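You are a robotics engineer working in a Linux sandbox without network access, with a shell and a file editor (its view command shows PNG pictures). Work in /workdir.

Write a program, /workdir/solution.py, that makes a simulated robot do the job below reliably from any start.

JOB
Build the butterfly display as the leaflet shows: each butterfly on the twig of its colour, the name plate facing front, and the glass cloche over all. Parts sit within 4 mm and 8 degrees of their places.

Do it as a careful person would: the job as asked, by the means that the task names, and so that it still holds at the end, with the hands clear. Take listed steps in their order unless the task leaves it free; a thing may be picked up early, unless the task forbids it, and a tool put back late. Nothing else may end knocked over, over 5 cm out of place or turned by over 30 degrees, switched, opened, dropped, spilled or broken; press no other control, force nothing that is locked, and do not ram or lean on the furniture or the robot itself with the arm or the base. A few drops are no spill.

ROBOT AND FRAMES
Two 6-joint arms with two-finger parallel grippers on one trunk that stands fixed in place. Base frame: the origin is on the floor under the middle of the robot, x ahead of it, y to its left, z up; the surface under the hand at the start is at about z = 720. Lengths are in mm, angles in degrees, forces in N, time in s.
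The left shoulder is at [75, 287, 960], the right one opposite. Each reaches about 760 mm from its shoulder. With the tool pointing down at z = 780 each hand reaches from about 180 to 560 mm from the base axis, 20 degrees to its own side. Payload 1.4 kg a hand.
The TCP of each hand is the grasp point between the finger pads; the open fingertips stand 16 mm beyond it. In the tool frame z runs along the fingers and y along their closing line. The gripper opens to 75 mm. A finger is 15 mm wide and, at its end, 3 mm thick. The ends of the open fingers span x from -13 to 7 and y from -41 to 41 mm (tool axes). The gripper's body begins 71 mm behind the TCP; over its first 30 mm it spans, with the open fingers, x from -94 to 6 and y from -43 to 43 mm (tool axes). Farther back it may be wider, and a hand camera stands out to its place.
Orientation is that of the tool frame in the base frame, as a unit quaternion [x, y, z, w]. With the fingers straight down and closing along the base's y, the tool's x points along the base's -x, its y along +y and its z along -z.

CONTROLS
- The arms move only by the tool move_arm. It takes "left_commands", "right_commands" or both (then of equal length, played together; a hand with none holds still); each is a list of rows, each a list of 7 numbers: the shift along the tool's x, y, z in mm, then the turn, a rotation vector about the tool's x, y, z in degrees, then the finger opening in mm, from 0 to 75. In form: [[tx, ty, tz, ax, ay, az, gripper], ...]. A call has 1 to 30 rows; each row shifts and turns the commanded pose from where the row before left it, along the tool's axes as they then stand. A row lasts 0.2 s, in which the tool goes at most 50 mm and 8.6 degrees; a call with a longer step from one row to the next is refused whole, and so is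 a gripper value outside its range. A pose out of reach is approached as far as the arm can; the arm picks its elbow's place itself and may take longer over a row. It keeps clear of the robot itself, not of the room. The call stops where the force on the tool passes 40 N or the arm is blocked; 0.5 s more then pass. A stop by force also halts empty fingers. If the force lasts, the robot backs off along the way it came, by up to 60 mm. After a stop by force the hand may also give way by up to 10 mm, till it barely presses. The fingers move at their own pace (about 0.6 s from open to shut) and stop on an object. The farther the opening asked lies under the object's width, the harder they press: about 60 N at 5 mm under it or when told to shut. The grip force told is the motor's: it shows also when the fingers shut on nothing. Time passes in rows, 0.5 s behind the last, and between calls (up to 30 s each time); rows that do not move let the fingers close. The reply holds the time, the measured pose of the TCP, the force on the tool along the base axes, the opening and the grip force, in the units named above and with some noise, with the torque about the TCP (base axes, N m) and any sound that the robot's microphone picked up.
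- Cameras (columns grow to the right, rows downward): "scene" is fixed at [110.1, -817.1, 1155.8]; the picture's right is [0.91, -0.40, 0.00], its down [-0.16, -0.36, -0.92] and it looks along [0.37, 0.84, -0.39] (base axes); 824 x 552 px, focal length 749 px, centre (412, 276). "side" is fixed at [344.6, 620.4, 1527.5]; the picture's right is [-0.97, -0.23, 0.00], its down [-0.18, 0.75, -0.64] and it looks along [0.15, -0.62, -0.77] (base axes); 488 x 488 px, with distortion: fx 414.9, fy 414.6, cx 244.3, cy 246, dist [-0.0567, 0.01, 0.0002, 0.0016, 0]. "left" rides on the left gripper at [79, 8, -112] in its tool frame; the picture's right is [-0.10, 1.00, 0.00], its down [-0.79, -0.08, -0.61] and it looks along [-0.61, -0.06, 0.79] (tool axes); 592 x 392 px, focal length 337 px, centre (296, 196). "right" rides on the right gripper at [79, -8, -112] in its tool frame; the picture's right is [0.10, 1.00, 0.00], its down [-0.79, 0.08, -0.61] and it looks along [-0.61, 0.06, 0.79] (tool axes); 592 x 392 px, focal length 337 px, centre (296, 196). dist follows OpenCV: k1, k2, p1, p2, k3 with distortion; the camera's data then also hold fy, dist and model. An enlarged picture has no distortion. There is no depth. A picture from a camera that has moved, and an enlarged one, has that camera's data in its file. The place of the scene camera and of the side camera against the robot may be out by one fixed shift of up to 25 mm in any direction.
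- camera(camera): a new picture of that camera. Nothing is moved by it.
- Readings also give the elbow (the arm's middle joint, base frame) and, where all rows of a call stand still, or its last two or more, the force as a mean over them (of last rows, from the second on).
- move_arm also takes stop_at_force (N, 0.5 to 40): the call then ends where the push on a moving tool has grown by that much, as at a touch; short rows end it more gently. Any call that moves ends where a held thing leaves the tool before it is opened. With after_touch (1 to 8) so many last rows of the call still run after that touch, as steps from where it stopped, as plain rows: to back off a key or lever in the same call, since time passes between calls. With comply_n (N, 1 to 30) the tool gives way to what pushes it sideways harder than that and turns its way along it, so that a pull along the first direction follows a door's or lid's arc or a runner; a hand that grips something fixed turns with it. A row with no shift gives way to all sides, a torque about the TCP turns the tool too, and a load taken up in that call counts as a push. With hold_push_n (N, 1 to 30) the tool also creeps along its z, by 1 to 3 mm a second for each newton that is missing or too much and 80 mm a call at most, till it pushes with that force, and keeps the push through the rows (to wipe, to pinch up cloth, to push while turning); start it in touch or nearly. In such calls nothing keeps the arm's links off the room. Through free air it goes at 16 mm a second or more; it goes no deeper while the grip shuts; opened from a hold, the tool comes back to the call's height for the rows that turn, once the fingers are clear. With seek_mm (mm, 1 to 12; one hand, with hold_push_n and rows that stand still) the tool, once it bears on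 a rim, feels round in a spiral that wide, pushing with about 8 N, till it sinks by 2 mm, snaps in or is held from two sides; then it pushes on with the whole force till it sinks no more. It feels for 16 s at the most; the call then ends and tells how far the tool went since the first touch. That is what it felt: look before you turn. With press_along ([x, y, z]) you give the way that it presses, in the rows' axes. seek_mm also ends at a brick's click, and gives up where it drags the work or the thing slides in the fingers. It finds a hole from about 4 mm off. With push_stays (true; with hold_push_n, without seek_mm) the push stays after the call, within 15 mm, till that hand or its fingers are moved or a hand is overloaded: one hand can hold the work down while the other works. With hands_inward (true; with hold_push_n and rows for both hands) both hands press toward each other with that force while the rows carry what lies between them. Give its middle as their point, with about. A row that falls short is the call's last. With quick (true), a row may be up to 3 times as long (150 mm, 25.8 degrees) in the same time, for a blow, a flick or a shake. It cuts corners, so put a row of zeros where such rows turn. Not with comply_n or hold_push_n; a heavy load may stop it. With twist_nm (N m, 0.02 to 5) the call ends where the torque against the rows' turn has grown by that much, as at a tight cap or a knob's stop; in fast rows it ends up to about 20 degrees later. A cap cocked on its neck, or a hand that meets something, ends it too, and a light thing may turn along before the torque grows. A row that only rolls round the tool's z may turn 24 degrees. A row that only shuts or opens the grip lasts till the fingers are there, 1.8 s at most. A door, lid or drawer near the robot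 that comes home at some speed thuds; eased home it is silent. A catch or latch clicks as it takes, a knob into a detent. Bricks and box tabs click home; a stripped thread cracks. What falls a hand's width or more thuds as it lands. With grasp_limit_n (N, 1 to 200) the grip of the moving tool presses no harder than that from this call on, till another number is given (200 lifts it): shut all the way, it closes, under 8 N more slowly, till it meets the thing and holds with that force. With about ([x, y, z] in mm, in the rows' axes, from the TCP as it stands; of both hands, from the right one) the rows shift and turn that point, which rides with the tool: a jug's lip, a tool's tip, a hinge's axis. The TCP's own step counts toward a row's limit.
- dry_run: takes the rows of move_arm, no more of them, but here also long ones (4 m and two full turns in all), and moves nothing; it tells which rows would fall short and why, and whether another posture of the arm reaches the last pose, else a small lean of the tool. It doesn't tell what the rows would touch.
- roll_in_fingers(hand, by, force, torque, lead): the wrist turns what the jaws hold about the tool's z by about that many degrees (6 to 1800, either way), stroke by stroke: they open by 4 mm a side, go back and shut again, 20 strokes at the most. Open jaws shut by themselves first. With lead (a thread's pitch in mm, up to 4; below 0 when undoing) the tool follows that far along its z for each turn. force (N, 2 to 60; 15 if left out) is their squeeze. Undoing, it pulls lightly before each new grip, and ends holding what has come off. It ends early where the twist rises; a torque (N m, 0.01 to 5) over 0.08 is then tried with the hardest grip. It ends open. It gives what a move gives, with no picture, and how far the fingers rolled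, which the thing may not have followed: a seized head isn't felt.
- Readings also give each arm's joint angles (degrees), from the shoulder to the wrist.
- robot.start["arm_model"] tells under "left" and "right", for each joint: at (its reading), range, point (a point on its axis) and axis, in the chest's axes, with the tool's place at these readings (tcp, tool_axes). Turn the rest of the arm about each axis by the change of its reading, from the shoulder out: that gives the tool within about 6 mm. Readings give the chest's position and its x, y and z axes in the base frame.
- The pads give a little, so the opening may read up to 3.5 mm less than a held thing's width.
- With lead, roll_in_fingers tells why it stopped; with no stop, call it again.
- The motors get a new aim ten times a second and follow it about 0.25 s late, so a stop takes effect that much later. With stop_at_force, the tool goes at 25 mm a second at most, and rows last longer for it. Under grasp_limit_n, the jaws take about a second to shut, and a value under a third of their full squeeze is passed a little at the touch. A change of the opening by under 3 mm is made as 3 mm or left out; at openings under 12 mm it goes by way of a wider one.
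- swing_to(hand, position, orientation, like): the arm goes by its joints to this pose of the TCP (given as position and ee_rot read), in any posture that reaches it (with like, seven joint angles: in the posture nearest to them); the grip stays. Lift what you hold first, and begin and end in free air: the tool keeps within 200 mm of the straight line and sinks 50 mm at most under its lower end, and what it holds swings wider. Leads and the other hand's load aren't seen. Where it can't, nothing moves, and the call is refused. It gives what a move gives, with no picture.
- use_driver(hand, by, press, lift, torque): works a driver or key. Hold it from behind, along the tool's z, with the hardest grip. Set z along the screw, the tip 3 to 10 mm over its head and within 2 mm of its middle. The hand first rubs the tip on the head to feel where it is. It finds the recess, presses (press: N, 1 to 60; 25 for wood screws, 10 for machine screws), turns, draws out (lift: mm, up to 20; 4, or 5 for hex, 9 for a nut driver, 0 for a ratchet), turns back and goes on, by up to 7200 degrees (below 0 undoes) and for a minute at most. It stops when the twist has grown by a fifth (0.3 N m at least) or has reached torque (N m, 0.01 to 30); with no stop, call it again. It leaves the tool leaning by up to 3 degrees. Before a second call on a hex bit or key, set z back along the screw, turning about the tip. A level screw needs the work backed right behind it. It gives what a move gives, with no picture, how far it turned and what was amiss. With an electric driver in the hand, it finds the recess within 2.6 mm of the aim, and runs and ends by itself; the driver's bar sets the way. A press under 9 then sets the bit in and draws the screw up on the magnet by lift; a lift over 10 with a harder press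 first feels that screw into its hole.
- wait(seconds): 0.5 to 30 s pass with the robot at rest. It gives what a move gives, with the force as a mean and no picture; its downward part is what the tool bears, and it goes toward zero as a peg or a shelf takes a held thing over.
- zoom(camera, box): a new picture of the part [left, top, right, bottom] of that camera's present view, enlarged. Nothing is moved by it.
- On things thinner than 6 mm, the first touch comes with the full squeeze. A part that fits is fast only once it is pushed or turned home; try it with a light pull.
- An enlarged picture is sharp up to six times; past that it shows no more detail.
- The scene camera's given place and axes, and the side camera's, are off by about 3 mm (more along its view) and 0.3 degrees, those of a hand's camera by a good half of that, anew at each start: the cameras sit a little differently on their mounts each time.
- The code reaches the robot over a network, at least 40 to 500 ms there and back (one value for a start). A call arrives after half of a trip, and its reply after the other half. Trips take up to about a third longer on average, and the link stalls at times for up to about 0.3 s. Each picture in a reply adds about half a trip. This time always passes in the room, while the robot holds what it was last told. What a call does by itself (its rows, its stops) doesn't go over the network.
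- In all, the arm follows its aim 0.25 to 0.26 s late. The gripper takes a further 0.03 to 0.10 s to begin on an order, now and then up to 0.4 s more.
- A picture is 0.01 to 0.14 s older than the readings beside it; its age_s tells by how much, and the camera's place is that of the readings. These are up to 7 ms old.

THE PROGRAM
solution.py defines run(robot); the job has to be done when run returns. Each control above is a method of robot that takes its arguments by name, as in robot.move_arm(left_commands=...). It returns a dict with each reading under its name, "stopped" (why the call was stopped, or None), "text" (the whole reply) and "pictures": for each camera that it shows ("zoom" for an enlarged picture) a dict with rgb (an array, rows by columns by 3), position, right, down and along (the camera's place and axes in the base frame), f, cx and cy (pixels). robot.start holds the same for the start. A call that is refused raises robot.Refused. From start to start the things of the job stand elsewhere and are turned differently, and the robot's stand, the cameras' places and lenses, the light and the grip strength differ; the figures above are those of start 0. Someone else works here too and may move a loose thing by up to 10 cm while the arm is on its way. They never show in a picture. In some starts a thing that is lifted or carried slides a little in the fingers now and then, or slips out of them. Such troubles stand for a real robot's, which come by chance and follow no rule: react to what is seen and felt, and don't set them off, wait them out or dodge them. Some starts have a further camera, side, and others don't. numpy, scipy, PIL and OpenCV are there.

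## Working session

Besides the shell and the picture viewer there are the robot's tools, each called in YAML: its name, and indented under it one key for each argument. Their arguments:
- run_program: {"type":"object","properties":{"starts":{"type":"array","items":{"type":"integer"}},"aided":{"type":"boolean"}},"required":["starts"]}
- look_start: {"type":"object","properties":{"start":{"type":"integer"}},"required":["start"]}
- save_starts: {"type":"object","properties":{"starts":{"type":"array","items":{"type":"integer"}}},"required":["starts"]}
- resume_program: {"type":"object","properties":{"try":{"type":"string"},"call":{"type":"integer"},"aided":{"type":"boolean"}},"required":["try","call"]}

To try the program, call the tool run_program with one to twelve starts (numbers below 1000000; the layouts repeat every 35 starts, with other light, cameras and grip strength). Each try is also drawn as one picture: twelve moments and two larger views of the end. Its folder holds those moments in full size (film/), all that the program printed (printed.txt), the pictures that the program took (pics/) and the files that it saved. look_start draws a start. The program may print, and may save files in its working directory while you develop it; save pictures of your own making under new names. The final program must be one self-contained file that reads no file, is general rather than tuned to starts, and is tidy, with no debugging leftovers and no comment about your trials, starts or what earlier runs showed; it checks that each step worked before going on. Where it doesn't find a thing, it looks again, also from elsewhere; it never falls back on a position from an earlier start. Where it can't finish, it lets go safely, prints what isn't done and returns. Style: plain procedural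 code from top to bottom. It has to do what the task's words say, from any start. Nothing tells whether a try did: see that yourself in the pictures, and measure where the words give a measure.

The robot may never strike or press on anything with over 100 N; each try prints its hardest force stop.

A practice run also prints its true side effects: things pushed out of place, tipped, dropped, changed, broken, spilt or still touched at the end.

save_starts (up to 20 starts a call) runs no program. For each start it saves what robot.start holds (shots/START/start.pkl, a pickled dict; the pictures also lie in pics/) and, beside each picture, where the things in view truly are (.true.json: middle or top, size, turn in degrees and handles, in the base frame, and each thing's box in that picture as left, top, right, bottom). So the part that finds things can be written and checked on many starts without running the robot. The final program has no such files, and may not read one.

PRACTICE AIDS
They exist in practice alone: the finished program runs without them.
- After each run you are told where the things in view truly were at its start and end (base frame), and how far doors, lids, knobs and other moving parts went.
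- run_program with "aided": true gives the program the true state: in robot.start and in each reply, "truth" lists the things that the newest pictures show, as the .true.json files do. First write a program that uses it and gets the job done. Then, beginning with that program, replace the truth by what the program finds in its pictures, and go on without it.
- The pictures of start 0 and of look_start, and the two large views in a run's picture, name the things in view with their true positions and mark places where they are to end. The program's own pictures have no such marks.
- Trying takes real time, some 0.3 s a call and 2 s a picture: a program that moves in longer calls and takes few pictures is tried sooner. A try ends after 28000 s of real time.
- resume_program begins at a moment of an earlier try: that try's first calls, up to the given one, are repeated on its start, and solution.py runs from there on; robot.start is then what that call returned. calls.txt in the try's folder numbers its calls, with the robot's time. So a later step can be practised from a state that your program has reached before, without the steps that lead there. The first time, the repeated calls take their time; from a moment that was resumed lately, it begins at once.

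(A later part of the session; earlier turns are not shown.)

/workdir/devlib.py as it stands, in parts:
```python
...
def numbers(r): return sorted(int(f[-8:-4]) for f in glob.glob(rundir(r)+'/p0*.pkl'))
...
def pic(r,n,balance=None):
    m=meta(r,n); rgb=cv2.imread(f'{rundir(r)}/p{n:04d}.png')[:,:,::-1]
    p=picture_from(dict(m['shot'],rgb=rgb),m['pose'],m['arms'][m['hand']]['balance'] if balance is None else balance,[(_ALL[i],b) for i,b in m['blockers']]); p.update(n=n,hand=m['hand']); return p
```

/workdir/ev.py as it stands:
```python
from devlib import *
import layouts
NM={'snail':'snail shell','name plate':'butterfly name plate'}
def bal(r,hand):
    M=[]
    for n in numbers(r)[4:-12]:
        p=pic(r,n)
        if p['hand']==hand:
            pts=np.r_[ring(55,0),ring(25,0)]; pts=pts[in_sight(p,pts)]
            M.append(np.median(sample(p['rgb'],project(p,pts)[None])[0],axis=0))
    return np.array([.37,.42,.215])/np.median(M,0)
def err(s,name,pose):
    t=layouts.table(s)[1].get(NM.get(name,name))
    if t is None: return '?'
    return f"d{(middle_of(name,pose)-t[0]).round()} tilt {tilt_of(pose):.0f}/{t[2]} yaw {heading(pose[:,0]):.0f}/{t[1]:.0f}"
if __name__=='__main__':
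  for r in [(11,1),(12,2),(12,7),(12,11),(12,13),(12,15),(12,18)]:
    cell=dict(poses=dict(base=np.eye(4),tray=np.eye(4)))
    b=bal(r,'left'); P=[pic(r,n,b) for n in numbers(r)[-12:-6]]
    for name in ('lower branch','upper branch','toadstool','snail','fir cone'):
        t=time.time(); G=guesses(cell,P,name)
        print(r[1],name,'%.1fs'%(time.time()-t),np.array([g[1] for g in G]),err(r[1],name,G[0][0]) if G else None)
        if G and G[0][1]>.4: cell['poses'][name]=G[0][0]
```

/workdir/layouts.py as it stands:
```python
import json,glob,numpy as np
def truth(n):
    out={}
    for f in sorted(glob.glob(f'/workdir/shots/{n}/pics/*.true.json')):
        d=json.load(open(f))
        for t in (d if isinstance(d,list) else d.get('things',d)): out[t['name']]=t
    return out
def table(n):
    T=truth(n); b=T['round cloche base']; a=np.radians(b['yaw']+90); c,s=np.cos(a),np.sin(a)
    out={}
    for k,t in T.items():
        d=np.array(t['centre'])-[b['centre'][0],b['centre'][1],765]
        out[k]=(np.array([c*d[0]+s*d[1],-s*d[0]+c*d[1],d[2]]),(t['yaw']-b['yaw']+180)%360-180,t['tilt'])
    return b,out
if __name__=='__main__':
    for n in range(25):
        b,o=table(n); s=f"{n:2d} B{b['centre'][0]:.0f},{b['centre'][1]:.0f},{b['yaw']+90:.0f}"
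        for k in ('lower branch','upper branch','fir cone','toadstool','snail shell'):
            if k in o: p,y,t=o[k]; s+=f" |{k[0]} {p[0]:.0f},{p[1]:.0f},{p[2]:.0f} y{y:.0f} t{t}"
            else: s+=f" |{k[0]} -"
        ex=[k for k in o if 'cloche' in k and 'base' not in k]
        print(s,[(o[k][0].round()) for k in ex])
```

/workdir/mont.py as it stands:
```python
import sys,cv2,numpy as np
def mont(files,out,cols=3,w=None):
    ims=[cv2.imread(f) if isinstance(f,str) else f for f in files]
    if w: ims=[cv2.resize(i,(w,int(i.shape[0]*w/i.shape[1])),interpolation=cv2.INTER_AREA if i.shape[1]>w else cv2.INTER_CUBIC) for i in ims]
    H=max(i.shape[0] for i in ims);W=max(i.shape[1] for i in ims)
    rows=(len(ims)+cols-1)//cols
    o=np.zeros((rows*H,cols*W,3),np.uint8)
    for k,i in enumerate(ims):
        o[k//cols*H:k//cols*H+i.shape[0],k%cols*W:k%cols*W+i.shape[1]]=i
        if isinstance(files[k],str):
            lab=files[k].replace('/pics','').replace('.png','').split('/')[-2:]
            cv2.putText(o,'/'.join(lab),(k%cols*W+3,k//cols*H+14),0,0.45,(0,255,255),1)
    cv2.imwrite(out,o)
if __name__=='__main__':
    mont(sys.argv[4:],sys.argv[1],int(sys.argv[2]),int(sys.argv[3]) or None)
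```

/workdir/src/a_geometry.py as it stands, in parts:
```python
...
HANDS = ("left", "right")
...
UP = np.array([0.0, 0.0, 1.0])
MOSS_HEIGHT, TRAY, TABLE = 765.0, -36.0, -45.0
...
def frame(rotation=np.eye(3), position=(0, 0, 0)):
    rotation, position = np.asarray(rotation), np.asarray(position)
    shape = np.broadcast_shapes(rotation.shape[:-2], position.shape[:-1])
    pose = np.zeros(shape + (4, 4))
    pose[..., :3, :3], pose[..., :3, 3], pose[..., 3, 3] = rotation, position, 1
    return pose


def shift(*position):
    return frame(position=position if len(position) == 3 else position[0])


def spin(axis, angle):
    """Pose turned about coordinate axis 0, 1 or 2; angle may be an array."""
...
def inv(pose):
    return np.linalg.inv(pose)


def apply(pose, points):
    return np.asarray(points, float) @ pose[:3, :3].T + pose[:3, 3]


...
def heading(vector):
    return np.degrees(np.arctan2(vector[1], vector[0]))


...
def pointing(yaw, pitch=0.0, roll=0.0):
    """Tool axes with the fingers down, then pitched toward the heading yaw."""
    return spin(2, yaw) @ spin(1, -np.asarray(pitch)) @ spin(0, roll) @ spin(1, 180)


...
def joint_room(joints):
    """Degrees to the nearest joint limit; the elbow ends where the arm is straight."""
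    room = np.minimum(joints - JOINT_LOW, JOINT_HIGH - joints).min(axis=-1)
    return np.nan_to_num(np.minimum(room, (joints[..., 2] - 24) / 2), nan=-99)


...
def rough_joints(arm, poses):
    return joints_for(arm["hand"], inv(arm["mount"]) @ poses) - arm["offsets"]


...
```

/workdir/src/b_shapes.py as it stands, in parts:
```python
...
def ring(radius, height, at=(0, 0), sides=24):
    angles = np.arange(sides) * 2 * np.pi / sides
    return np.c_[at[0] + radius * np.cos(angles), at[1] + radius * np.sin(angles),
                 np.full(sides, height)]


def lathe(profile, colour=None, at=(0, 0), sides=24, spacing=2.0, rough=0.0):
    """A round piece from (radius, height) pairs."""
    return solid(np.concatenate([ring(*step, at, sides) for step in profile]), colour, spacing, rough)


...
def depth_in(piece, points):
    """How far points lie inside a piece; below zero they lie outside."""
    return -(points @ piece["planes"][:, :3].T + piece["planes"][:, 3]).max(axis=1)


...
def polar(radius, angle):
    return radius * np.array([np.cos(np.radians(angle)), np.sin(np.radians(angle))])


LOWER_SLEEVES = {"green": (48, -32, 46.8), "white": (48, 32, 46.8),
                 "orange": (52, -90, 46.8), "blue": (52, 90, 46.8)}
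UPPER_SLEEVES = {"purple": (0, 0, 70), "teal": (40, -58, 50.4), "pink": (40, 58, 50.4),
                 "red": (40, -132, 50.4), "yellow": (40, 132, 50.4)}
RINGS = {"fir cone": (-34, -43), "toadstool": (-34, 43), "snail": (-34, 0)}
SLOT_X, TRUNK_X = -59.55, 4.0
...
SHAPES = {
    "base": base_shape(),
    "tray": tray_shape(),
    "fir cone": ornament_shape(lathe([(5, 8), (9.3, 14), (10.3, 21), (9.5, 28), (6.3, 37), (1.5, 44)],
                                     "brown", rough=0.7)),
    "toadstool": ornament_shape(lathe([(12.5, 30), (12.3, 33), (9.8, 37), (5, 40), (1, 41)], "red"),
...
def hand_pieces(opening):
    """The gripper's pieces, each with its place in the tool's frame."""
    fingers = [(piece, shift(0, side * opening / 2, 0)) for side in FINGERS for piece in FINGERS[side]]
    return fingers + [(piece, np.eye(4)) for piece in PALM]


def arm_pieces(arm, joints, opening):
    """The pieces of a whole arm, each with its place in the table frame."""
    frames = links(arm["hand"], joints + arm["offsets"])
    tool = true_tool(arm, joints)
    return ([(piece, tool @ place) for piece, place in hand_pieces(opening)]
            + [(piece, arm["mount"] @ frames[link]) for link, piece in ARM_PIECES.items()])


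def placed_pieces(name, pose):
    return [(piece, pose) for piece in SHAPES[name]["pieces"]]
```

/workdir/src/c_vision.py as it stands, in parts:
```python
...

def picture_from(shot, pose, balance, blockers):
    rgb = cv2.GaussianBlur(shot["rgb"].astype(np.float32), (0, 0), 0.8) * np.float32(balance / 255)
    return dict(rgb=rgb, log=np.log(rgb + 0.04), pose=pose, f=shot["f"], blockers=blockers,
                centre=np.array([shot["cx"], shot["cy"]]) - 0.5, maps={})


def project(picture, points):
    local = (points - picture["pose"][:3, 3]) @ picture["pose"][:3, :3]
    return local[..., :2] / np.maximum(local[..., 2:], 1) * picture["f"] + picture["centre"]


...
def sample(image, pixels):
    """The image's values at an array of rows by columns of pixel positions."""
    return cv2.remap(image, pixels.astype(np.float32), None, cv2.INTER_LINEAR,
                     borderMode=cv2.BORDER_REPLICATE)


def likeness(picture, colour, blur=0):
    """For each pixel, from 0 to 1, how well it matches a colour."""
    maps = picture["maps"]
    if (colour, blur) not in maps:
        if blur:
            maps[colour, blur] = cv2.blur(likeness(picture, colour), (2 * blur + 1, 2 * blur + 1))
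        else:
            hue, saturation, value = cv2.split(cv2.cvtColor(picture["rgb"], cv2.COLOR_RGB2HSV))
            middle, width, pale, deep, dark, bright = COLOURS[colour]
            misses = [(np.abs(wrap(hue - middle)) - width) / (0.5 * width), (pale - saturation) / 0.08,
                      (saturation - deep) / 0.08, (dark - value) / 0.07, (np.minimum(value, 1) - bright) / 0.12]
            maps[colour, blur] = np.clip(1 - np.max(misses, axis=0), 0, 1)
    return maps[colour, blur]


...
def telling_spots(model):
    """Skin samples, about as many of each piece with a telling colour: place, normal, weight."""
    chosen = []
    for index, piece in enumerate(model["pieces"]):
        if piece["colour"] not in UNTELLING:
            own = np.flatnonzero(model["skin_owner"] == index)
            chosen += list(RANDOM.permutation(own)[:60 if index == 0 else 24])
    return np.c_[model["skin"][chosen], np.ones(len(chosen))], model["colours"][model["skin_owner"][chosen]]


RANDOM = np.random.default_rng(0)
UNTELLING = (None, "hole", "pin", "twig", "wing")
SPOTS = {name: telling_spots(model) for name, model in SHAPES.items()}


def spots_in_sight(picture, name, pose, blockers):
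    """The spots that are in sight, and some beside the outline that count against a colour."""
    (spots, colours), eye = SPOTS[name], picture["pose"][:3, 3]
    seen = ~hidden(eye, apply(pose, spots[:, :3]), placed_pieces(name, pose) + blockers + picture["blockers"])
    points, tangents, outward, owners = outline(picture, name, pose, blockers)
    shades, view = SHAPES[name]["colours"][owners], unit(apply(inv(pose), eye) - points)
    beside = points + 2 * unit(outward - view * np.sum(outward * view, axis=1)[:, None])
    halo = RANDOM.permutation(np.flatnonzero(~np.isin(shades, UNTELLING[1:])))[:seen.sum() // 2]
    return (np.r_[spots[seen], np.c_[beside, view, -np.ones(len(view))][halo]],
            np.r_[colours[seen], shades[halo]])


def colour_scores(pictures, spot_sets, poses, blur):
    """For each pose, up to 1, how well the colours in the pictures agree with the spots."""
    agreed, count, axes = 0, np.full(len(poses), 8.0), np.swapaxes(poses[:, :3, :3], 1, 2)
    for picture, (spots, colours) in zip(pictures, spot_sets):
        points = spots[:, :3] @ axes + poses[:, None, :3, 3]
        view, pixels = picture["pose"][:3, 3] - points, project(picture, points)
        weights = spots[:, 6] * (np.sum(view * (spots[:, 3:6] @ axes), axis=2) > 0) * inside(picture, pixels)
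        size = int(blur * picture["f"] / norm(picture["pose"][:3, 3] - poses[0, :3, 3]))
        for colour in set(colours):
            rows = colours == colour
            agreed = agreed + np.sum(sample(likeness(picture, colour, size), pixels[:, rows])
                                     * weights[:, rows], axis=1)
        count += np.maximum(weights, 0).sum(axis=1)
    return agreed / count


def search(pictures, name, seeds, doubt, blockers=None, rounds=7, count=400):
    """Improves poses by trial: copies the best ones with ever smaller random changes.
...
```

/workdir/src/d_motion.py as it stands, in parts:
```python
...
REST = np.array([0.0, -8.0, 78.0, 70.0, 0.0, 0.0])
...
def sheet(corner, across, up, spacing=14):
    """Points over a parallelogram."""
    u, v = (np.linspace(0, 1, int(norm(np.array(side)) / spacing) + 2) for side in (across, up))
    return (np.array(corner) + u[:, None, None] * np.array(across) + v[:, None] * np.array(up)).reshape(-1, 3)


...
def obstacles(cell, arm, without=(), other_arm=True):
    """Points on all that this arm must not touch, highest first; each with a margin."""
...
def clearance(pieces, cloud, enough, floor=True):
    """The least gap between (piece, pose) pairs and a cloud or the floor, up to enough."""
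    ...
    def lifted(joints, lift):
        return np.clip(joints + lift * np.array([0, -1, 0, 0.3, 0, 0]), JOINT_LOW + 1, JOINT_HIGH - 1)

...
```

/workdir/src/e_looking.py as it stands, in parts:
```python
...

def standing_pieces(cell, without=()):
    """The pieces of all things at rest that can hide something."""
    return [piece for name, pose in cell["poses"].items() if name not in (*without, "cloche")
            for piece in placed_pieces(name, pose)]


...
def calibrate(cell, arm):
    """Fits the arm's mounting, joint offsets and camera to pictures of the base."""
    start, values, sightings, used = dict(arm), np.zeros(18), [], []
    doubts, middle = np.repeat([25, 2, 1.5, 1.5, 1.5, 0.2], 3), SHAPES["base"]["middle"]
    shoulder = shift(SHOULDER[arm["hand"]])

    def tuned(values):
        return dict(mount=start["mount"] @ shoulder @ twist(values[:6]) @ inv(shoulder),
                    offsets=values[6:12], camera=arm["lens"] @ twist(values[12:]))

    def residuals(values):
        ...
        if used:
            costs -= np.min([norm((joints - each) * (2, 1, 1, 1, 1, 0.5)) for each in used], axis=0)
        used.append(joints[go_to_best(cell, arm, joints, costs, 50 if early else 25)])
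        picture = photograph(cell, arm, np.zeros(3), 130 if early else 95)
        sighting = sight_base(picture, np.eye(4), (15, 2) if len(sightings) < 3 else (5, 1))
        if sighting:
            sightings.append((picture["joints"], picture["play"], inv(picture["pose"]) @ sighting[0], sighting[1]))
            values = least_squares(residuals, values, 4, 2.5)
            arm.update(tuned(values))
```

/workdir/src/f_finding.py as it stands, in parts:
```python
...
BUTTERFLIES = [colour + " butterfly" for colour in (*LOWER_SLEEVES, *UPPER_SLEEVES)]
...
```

View /workdir/v/a.png

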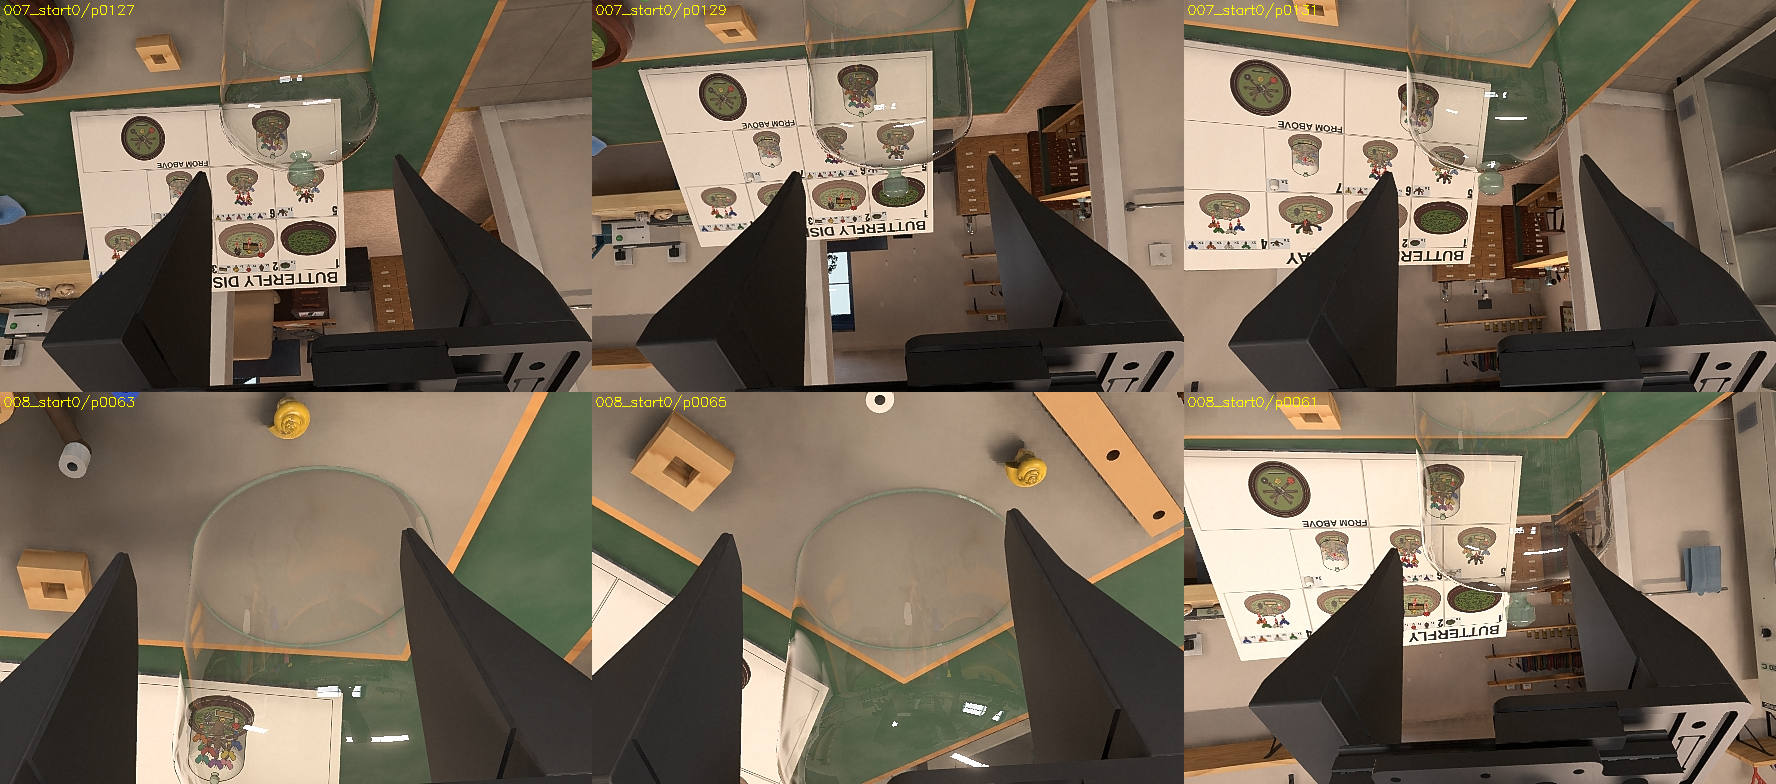

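```bash
cd /workdir
cat > src/g_planning.py <<'E'


# ---------------------------------------------------------------- planning

def grips_for(*holds):
    """Ways to hold a part, from (height on its axis, width, fingertips' reach past it, cost, headings)."""
    rows = [(height, width, bite, cost + abs(pitch) / 15, yaw, pitch)
            for height, width, bite, cost, headings in holds
            for yaw in headings for pitch in range(-90, 91, 10)]
    height, width, bite, cost, yaw, pitch = np.array(rows, float).T
    tools = frame(position=np.outer(height, UP)) @ pointing(yaw, pitch) @ frame(position=np.outer(bite - 16, UP))
    return dict(tools=tools, widths=width, costs=cost)


AROUND = range(0, 360, 10)
GRIPS = {
    "fir cone": grips_for((23, 20.6, 6, 0, AROUND)),
    "toadstool": grips_for((33, 25, 6, 0, AROUND)),
    "snail": grips_for((20, 20, 5, 0, AROUND)),
    "name plate": grips_for((22, 5, 5, 0, (90, -90))),
    "lower branch": grips_for((52, 27, 8, 0, AROUND)),
    "upper branch": grips_for((64, 12.2, 5, 0, AROUND)),
    "cloche": grips_for((201, 26, 8, 0, AROUND)),
    **dict.fromkeys(BUTTERFLIES, grips_for((17.5, 12, 4, 0, (90, -90)),
                                           (17.5, 12, 4, 3, (80, 100, -80, -100, 0, 180)))),
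}
# what each part sits on, where on that, and how deep it goes in
SEATS = {
    **{name: ("base", shift(*at, -8), 8) for name, at in RINGS.items()},
    "name plate": ("base", shift(SLOT_X, 0, -8), 8),
    "lower branch": ("base", shift(TRUNK_X, 0, -12), 12),
    "upper branch": ("lower branch", shift(0, 0, 52), 12),
    **{colour + " butterfly": (host, shift(*polar(radius, angle), top - 12), 12)
       for host, sleeves in (("lower branch", LOWER_SLEEVES), ("upper branch", UPPER_SLEEVES))
       for colour, (radius, angle, top) in sleeves.items()},
    "cloche": ("base", shift(0, 0, -12), 12),
}
ROUND = (*RINGS, "cloche")
HAND_CORNERS = np.concatenate([apply(place, piece["corners"]) for piece, place in hand_pieces(40)[4:]]
                              + [apply(place, piece["corners"]) for piece, place in hand_pieces(40)[:4]])
BACK_OFF, LIFT, SPARE_OPENING = 45.0, 35.0, 14.0


def seat_of(cell, name):
    host, place, _ = SEATS[name]
    return cell["poses"][host] @ place


def rooms(cell, name, poses, grips=slice(None)):
    """Joint room for each pose, hand and grip: at the part, backed off from it and lifted."""
    tools = poses[:, None] @ GRIPS[name]["tools"][grips]
    lift = shift(0, 0, 190 if name == "cloche" else LIFT)
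    stages = np.array([tools, tools @ shift(0, 0, -BACK_OFF), lift @ tools])
    lowest = (tools[..., 2, :3] @ HAND_CORNERS.T).min(axis=-1) + tools[..., 2, 3]
    room = np.stack([joint_room(rough_joints(arm, stages)).min(axis=0) for arm in cell["arms"].values()], axis=1)
    return np.where(lowest[:, None] > TABLE, room, -99)


def gap_at(arm, name, pose, grip, cloud):
    """The least gap round the open hand on its way to a part, and round the shut hand on it."""
    tool, width = pose @ GRIPS[name]["tools"][grip], GRIPS[name]["widths"][grip]
    own = apply(pose, SHAPES[name]["cloud"])
    own = np.c_[own, np.zeros(len(own))][np.argsort(-own[:, 2])].T
    if clearance([(piece, tool @ place) for piece, place in hand_pieces(width + 2)], own, 1, False) < 0.1:
        return -9
    gap = 6.0
    for back in (0, BACK_OFF / 3, BACK_OFF):
        pieces = arm_pieces(arm, rough_joints(arm, tool @ shift(0, 0, -back)), width + SPARE_OPENING)
        gap = min(gap, clearance(pieces, cloud, 6), clearance(pieces, own, 6, False))
        if gap < 0:
            break
    return gap


def best_grip(cell, name, pose, target, cloud, tries=40):
    """The best (merit, hand, grip) that serves at both poses of a part; None if there is none."""
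    room = rooms(cell, name, np.array([pose, target])).min(axis=0)
    merits = np.where(room > 1, np.minimum(room, 12), -99) - GRIPS[name]["costs"]
    best = None
    for index in np.argsort(-merits, axis=None)[:tries]:
        side, grip = np.unravel_index(index, merits.shape)
        if merits[side, grip] < (best[0] if best else -50):
            break
        arm = cell["arms"][HANDS[side]]
        gap = gap_at(arm, name, pose, grip, cloud)
        gap = min(gap, gap_at(arm, name, target, grip, cloud)) if gap > 1 else gap
        merit = merits[side, grip] - 0.6 * (6 - gap) ** 2
        if gap > 1 and (best is None or merit > best[0]):
            best = merit, HANDS[side], grip
    return best
E
python3 - <<'E'
import re
s=open('/workdir/src/b_shapes.py').read()
print(s.count('lathe([(83, 0)'))
E
cat > t.py <<'E'
from devlib import *
import layouts
def mkcell(s):
    b,o=layouts.table(s); base=shift(b['centre'][0],b['centre'][1],765)@spin(2,b['yaw']+90)
    arms={h:dict(hand=h,mount=inv(base),offsets=np.zeros(6),play=0.,load=0.,joints=REST.copy(),opening=75,width=75,holds=None) for h in HANDS}
    P=dict(base=np.eye(4),tray=np.eye(4),cloche=shift(55,351,TRAY)); P['name plate']=shift(-140,0,-31)
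    for c,xy in dict(green=(55,-140),red=(55,-215),orange=(55,-290),purple=(-20,-185),blue=(-20,-260),teal=(-20,-335),pink=(-95,-230),white=(-95,-305),yellow=(-95,-380)).items(): P[c+' butterfly']=shift(*xy,-31.4)
    return dict(arms=arms,poses=P),o
def desc(name,g):
    T=GRIPS[name]['tools'][g]; return 'y%.0f p%.0f'%(heading(T[:,1])-90, (np.arange(-90,91,10))[g%19])
if __name__=='__main__':
  for s in (0,3,6,7,18,1,14):
    cell,o=mkcell(s); P=cell['poses']; out=[];t=time.time()
    for n in RINGS: P[n]=seat_of(cell,n)
    for name in ['name plate','lower branch']+[c+' butterfly' for c in('blue','white','green','orange')]+['upper branch']+[c+' butterfly' for c in('pink','yellow','purple','teal','red')]:
        if 'branch' not in name:
            cloud=obstacles(cell,cell['arms']['left'],[name],False)
            b=best_grip(cell,name,P[name],seat_of(cell,name),cloud,200)
            out.append(name[:3]+(':NONE' if b is None else ':%.0f%s %s'%(b[0],b[1][0],desc(name,b[2]))))
        P[name]=seat_of(cell,name)
    print(s,inv(cell['arms']['left']['mount'])[:2,3],'%.0fs'%(time.time()-t),' | '.join(out))
E
cp t.py pl.py; python3 t.py
```

```text
1
0 [496. -50.] 1s nam:8r y90 p0 | blu:4r y90 p30 | whi:-9r y90 p30 | gre:NONE | ora:NONE | pin:NONE | yel:NONE | pur:3r y-90 p-20 | tea:8r y-90 p-20 | red:-12r y90 p50
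3 [522.   0.] 0s nam:6l y-90 p10 | blu:-0r y90 p40 | whi:NONE | gre:NONE | ora:NONE | pin:NONE | yel:NONE | pur:-2r y-90 p-20 | tea:2r y-90 p-30 | red:NONE
6 [522.  50.] 0s nam:9l y-90 p0 | blu:1r y90 p50 | whi:NONE | gre:NONE | ora:NONE | pin:NONE | yel:NONE | pur:NONE | tea:-3r y-90 p-30 | red:NONE
7 [ 419. -159.] 1s nam:10r y90 p0 | blu:9r y90 p0 | whi:-2r y-90 p0 | gre:NONE | ora:NONE | pin:-2r y90 p0 | yel:-12r y-90 p10 | pur:9r y-90 p-10 | tea:9r y-90 p-10 | red:-3r y-90 p-20
18 [563. -52.] 0s nam:4r y90 p20 | blu:-10r y80 p40 | whi:NONE | gre:NONE | ora:NONE | pin:NONE | yel:NONE | pur:NONE | tea:NONE | red:NONE
1 [ 523. -104.] 1s nam:8r y90 p0 | blu:3r y-90 p-10 | whi:NONE | gre:NONE | ora:NONE | pin:NONE | yel:NONE | pur:6r y-90 p-20 | tea:-6r y-100 p-20 | red:NONE
14 [ 422. -100.] 1s nam:10r y90 p0 | blu:9r y90 p0 | whi:-2r y90 p0 | gre:NONE | ora:NONE | pin:-3r y90 p10 | yel:-1r y80 p0 | pur:8r y-90 p-20 | tea:9r y-90 p-10 | red:-3r y-90 p-30
```

```bash
cd /workdir && cat > t.py <<'E'
from pl import *
cell,o=mkcell(14); P=cell['poses']
for n in list(RINGS)+['name plate','lower branch','blue butterfly','white butterfly']: P[n]=seat_of(cell,n)
name='green butterfly'; arm=cell['arms']['right']
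cloud=obstacles(cell,arm,[name],False)
R=rooms(cell,name,np.array([P[name],seat_of(cell,name)]))
for g in range(38):
    if R[:,1,g].min()>-5: print(desc(name,g),R[:,1,g],'%.1f %.1f'%(gap_at(arm,name,P[name],g,cloud),gap_at(arm,name,seat_of(cell,name),g,cloud)))
E
python3 t.py
```

```text
y90 p-20 [24.76 -3.01] -8.2 -1.6
y90 p-10 [28.14 10.94] 0.6 1.3
y90 p0 [30.6  20.49] 0.5 2.8
y90 p10 [32.21 25.56] 0.5 4.5
y90 p20 [31.65 28.9 ] 0.5 4.4
y90 p30 [25.85 31.64] 0.5 4.3
y90 p40 [19.13 33.87] -13.1 4.4
y90 p50 [10.84 34.93] -20.3 4.4
y-90 p-50 [24.95 25.88] -19.1 4.7
y-90 p-40 [28.57 23.18] -12.0 4.6
y-90 p-30 [31.01 20.35] -3.5 4.5
y-90 p-20 [32.49 17.3 ] 0.6 4.5
y-90 p-10 [29.99 13.95] 0.5 4.5
y-90 p0 [25.8 10.2] 0.5 4.5
y-90 p10 [20.31  5.  ] 0.5 4.5
y-90 p20 [14.37 -0.74] 0.1 4.9
```

```bash
cd /workdir && cat >> t.py <<'E'
tool=P[name]@GRIPS[name]['tools'][9]
print(tool)
for i,(piece,pose) in enumerate(arm_pieces(arm,rough_joints(arm,tool),26)):
    d=depth_in(piece,apply(inv(pose),cloud[:3].T))+cloud[3]; k=d.argmax(); print(i,d[k].round(1),cloud[:,k])
    if i==0: print(pose)
E
python3 t.py | tail -22
```

```text
[[  -0.    -1.     0.    55. ]
 [  -1.     0.     0.  -140. ]
 [  -0.     0.    -1.    -1.9]
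 [   0.     0.     0.     1. ]]
0 -0.5 [  64.41 -147.42  -20.      0.  ]
[[   0.     -1.     -0.01   65.11]
 [  -1.      0.     -0.   -140.57]
 [   0.      0.01   -1.     -5.96]
 [   0.      0.      0.      1.  ]]
1 -14.0 [  64.41 -125.88  -20.      0.  ]
2 -20.7 [ 46.29 -31.33  34.8    0.  ]
3 -17.3 [ 49.02 -29.75  33.71   0.  ]
4 -5.1 [  44.   -129.79  -22.63    0.  ]
5 -14.2 [  49.44 -125.88  -20.      0.  ]
6 -9.2 [  6.57 -54.97  34.8    0.  ]
7 -16.2 [ 46.29 -31.33  34.8    0.  ]
8 -27.2 [ 50.6  -27.01  34.8    0.  ]
9 -44.2 [ 50.6  -27.01  34.8    0.  ]
10 -65.5 [  54.65 -203.59   24.82    0.  ]
11 -66.8 [  6.57 -54.97  34.8    0.  ]
12 -74.7 [ -1.58 -11.32  52.02   0.  ]
13 -60.4 [ 217.   -160.98   60.      8.  ]
```

```bash
cd /workdir && sed -i 's/arm_pieces(arm, rough_joints(arm, tool @ shift(0, 0, -back))/arm_pieces(arm, motor_joints(arm, tool @ shift(0, 0, -back))/' src/g_planning.py && python3 pl.py
```

```text
0 [496. -50.] 1s nam:7r y90 p0 | blu:1r y90 p30 | whi:0r y-90 p-20 | gre:7r y-90 p-20 | ora:8r y-80 p0 | pin:-3r y80 p30 | yel:-2r y80 p20 | pur:4r y-90 p-20 | tea:6r y-90 p-20 | red:4r y-90 p-20
3 [522.   0.] 1s nam:6l y-90 p10 | blu:-0r y80 p40 | whi:-8r y80 p40 | gre:NONE | ora:3r y-90 p0 | pin:-4l y-80 p50 | yel:-4r y80 p30 | pur:-1r y-90 p-20 | tea:2r y-90 p-30 | red:-1r y-90 p-10
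6 [522.  50.] 1s nam:7l y-90 p0 | blu:-3r y80 p50 | whi:-8l y-90 p50 | gre:NONE | ora:-1r y80 p30 | pin:-1l y-80 p40 | yel:-11r y90 p40 | pur:NONE | tea:-3r y80 p50 | red:-3r y80 p50
7 [ 419. -159.] 1s nam:7r y90 p0 | blu:11r y90 p0 | whi:8r y-90 p-10 | gre:8r y-90 p0 | ora:11r y-90 p0 | pin:8r y90 p0 | yel:3r y-80 p10 | pur:10r y-90 p-10 | tea:11r y-90 p0 | red:8r y-90 p-10
18 [563. -52.] 0s nam:5r y90 p20 | blu:-3r y80 p50 | whi:NONE | gre:NONE | ora:NONE | pin:NONE | yel:NONE | pur:NONE | tea:NONE | red:NONE
1 [ 523. -104.] 1s nam:7r y90 p0 | blu:5r y-90 p-10 | whi:-2r y-90 p-20 | gre:-2r y80 p30 | ora:3r y-260 p0 | pin:-7r y80 p30 | yel:-5r y80 p10 | pur:6r y-90 p-20 | tea:2r y-100 p-20 | red:-6r y-100 p-10
14 [ 422. -100.] 1s nam:7r y90 p0 | blu:11r y90 p0 | whi:8r y90 p0 | gre:8r y90 p0 | ora:11r y-90 p0 | pin:7r y90 p10 | yel:6r y80 p0 | pur:7r y-90 p-20 | tea:9r y-90 p0 | red:8r y-90 p-10
```

```bash
cd /workdir && cat > t.py <<'E'
from pl import *
def G(yaws):
    rows=[(y,p) for y in yaws for p in range(-60,61,5)]
    y,p=np.array(rows,float).T
    return shift(0,0,17.5)@pointing(y,p)@shift(0,0,-12),rows
T,rows=G([90,-90,77,103,-77,-103])
def variants(pose,yaws,tilts):
    return [((y,t),pose@shift(0,0,10)@spin(1,-t)@shift(0,0,-10)@spin(2,y)) for y in yaws for t in tilts]
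def ok(cell,name,pose,cloud):
    tools=pose@T; out=np.zeros((2,len(T)),bool)
    for k,arm in enumerate(cell['arms'].values()):
        st=np.array([tools,tools@shift(0,0,-30),shift(0,0,25)@tools])
        room=joint_room(rough_joints(arm,st)).min(0)
        for g in np.flatnonzero(room>1.5):
            out[k,g]=min(clearance([(a,tools[g]@shift(0,0,-b)@c) for a,c in hand_pieces(24)],cloud,4) for b in (0,20))>1.2
    return out
for s in (3,6,18):
    cell,o=mkcell(s); P=cell['poses']
    for n in list(RINGS)+['name plate']: P[n]=seat_of(cell,n)
    for name in ['lower branch']+[c+' butterfly' for c in('blue','white','green','orange')]+['upper branch']+[c+' butterfly' for c in('pink','yellow','purple','teal','red')]:
        if 'branch' not in name:
            cloud=obstacles(cell,cell['arms']['left'],[name],False)
            A={v:ok(cell,name,p,cloud) for v,p in variants(P[name],(0,-15,15,-30,30),(0,4))}
            B={v:ok(cell,name,p,cloud) for v,p in variants(seat_of(cell,name),(0,-4,4),(0,2.5))}
            def cnt(fa,fb): return int((np.any([a for v,a in A.items() if fa(v)],0)&np.any([b for v,b in B.items() if fb(v)],0)).sum())
            z=lambda v:v==(0,0); al=lambda v:True
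            gb=np.any(list(B.values()),0)
            print(s,name[:6],'plain',cnt(z,z),'goalcheat',cnt(z,al),'+tilt',cnt(lambda v:v[0]==0,al),'+yaw',cnt(lambda v:v[1]==0,al),'all',cnt(al,al),'| goal r',sorted({rows[g][1]*np.sign(rows[g][0]) for g in np.flatnonzero(gb[1])})[:1],'goal l',gb[0].sum())
        P[name]=seat_of(cell,name)
E
python3 t.py
```

```text
3 blue b plain 7 goalcheat 10 +tilt 10 +yaw 13 all 13 | goal r [np.int64(30)] goal l 55
3 white  plain 2 goalcheat 5 +tilt 5 +yaw 5 all 5 | goal r [np.int64(30)] goal l 20
3 green  plain 1 goalcheat 3 +tilt 6 +yaw 4 all 8 | goal r [np.int64(15)] goal l 11
3 orange plain 15 goalcheat 19 +tilt 30 +yaw 45 all 45 | goal r [np.int64(-5)] goal l 10
3 pink b plain 3 goalcheat 3 +tilt 6 +yaw 8 all 10 | goal r [np.int64(35)] goal l 37
3 yellow plain 5 goalcheat 7 +tilt 7 +yaw 16 all 16 | goal r [np.int64(25)] goal l 55
3 purple plain 4 goalcheat 8 +tilt 9 +yaw 15 all 15 | goal r [np.int64(15)] goal l 0
3 teal b plain 9 goalcheat 14 +tilt 14 +yaw 22 all 22 | goal r [np.int64(10)] goal l 0
3 red bu plain 12 goalcheat 12 +tilt 14 +yaw 20 all 20 | goal r [np.int64(5)] goal l 0
6 blue b plain 4 goalcheat 6 +tilt 6 +yaw 9 all 10 | goal r [np.int64(35)] goal l 84
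6 white  plain 2 goalcheat 3 +tilt 3 +yaw 7 all 7 | goal r [np.int64(40)] goal l 32
6 green  plain 0 goalcheat 0 +tilt 2 +yaw 0 all 3 | goal r [np.int64(30)] goal l 17
6 orange plain 14 goalcheat 18 +tilt 23 +yaw 35 all 35 | goal r [np.int64(5)] goal l 19
6 pink b plain 7 goalcheat 8 +tilt 11 +yaw 13 all 16 | goal r [np.int64(40)] goal l 55
6 yellow plain 2 goalcheat 6 +tilt 8 +yaw 10 all 11 | goal r [np.int64(30)] goal l 75
6 purple plain 0 goalcheat 1 +tilt 2 +yaw 7 all 7 | goal r [np.int64(30)] goal l 2
6 teal b plain 7 goalcheat 9 +tilt 9 +yaw 14 all 14 | goal r [np.int64(25)] goal l 0
6 red bu plain 5 goalcheat 12 +tilt 15 +yaw 20 all 20 | goal r [np.int64(10)] goal l 0
18 blue b plain 4 goalcheat 7 +tilt 7 +yaw 7 all 7 | goal r [np.int64(20)] goal l 25
18 white  plain 1 goalcheat 2 +tilt 2 +yaw 2 all 2 | goal r [np.int64(40)] goal l 0
18 green  plain 0 goalcheat 0 +tilt 2 +yaw 0 all 2 | goal r [np.int64(25)] goal l 0
18 orange plain 0 goalcheat 0 +tilt 0 +yaw 8 all 13 | goal r [np.int64(0)] goal l 4
18 pink b plain 0 goalcheat 0 +tilt 1 +yaw 0 all 1 | goal r [np.int64(40)] goal l 10
18 yellow plain 3 goalcheat 4 +tilt 4 +yaw 11 all 11 | goal r [np.int64(25)] goal l 29
18 purple plain 0 goalcheat 4 +tilt 5 +yaw 8 all 10 | goal r [np.int64(20)] goal l 0
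18 teal b plain 5 goalcheat 6 +tilt 8 +yaw 11 all 14 | goal r [np.int64(20)] goal l 0
18 red bu plain 0 goalcheat 0 +tilt 7 +yaw 2 all 17 | goal r [np.int64(0)] goal l 0
```

```bash
cd /workdir && python3 - <<'E'
def sub(f,a,b,n=1):
    s=open(f).read(); assert s.count(a)>=1,(f,a); open(f,'w').write(s.replace(a,b) if n==0 else s.replace(a,b,n))
B='src/b_shapes.py'; C='src/c_vision.py'; E_='src/e_looking.py'; F='src/f_finding.py'
sub(B,'''    return [(piece, pose) for piece in SHAPES[name]["pieces"]]''','''    """The pieces of a thing that hide what is behind them."""
    return [(piece, pose) for piece in SHAPES[name]["pieces"] if name != "cloche"]''')
sub(C,'''        if blur:
            maps[colour, blur] = cv2.blur(likeness(picture, colour), (2 * blur + 1, 2 * blur + 1))
        else:''','''        if blur:
            maps[colour, blur] = cv2.blur(likeness(picture, colour), (2 * blur + 1, 2 * blur + 1))
        elif colour == "rim":
            green, size = picture["log"][..., 1] - picture["log"][..., 0], int(picture["f"] / 100) * 2 + 5
            ridge = cv2.morphologyEx(cv2.GaussianBlur(green, (0, 0), 0.8), cv2.MORPH_TOPHAT,
                                     cv2.getStructuringElement(cv2.MORPH_ELLIPSE, (size, size)))
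            maps[colour, blur] = np.clip((ridge - 0.025) / 0.09, 0, 1)
        else:''')
sub(C,'''SPOTS = {name: telling_spots(model) for name, model in SHAPES.items()}
''','''SPOTS = {name: telling_spots(model) for name, model in SHAPES.items()}
SPOTS["cloche"] = np.c_[ring(81.75, 1.2, sides=150), np.zeros((150, 3)), np.ones(150)], np.full(150, "rim")
''')
sub(C,'''(spots[:, 3:6] @ axes), axis=2) > 0)''','''(spots[:, 3:6] @ axes), axis=2) >= 0)''')
sub(C,'''    beside = points + 2''','''    beside = points + 2''')
sub(C,'''UNTELLING = (None, "hole", "pin", "twig", "wing")''','''UNTELLING = (None, "hole", "pin", "twig", "wing", "glass")''')
sub(C,'''    return np.c_[model["skin"][chosen], np.ones(len(chosen))], model["colours"][model["skin_owner"][chosen]]''','''    return np.c_[model["skin"][chosen], np.ones(len(chosen))], model["colours"][model["skin_owner"][chosen]]''')
sub(E_,'''def standing_pieces(cell, without=()):
    """The pieces of all things at rest that can hide something."""
    return [piece for name, pose in cell["poses"].items() if name not in (*without, "cloche")''','''def standing_pieces(cell, without=()):
    """The pieces of all things at rest that can hide something."""
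    return [piece for name, pose in cell["poses"].items() if name not in without''')
sub(E_,'''start, values, sightings, used = dict(arm), np.zeros(18), [], []''','''start, values, sightings, used, greens = dict(arm), np.zeros(18), [], [], []''')
sub(E_,'''            arm.update(tuned(values))
''','''            arm.update(tuned(values))
            moss = project(picture, apply(sighting[0], ring(55, 0)))
            greens.append(np.median(sample(picture["rgb"], moss[None])[0], axis=0))
    arm["balance"] = MOSS_RGB / np.median(greens, axis=0)
''')
sub(C,'''def picture_from(''','''MOSS_RGB = np.array([0.37, 0.42, 0.215])


def picture_from(''')
sub(C,'''}


MOSS_RGB''','''}
MOSS_RGB''')
open(F,'a').write('''

def cloche_guess(pictures):
    """The pose of the cloche upright on the tray, found by its rim, and its rating."""
    places = shift(sheet((-150, 150, TRAY), (330, 0, 0), (0, 380, 0), 4))
    scores = colour_scores(pictures, [SPOTS["cloche"]] * len(pictures), places, 3)
    pose, _ = search(pictures, "cloche", places[np.argsort(-scores)[:25]], (2, 2, 0.5, 0, 0, 0))
    return pose, colour_scores(pictures, [SPOTS["cloche"]] * len(pictures), pose[None], 0)[0]
''')
E
cat > t.py <<'E'
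from ev import *
for r in [(11,1),(12,2),(12,7),(12,11),(12,13),(12,15),(12,18)]:
    b=bal(r,'left'); P=[pic(r,n,b) for n in numbers(r)[-12:-6]]
    t=time.time(); pose,s=cloche_guess(P); print(r,pose[:3,3],round(s,2),'%.1fs'%(time.time()-t),colour_scores(P,[SPOTS['cloche']]*6,shift([[40,351,-36],[55,340,-36]]),0))
cv2.imwrite('v/a.png',np.vstack([np.hstack([likeness(p,'rim')*255 for p in P[k:k+3]]) for k in (0,3)]))
E
python3 t.py
```

```text
(11, 1) [ 55.6  350.21 -36.64] 0.48 1.4s [0.06 0.14]
(12, 2) [ 55.89 349.81 -37.31] 0.56 1.2s [0.06 0.11]
(12, 7) [ 55.56 349.77 -36.56] 0.4 1.1s [0.04 0.11]
(12, 11) [ 56.6  353.   -35.99] 0.36 1.1s [0.03 0.09]
(12, 13) [ 54.68 350.6  -37.38] 0.41 1.1s [0.05 0.1 ]
(12, 15) [ 57.31 350.9  -37.5 ] 0.41 1.1s [0.04 0.08]
(12, 18) [ 56.55 351.13 -37.91] 0.43 1.2s [0.05 0.07][ WARN:0@13.834] global loadsave.cpp:1063 imwrite_ Unsupported depth image for selected encoder is fallbacked to CV_8U.
```

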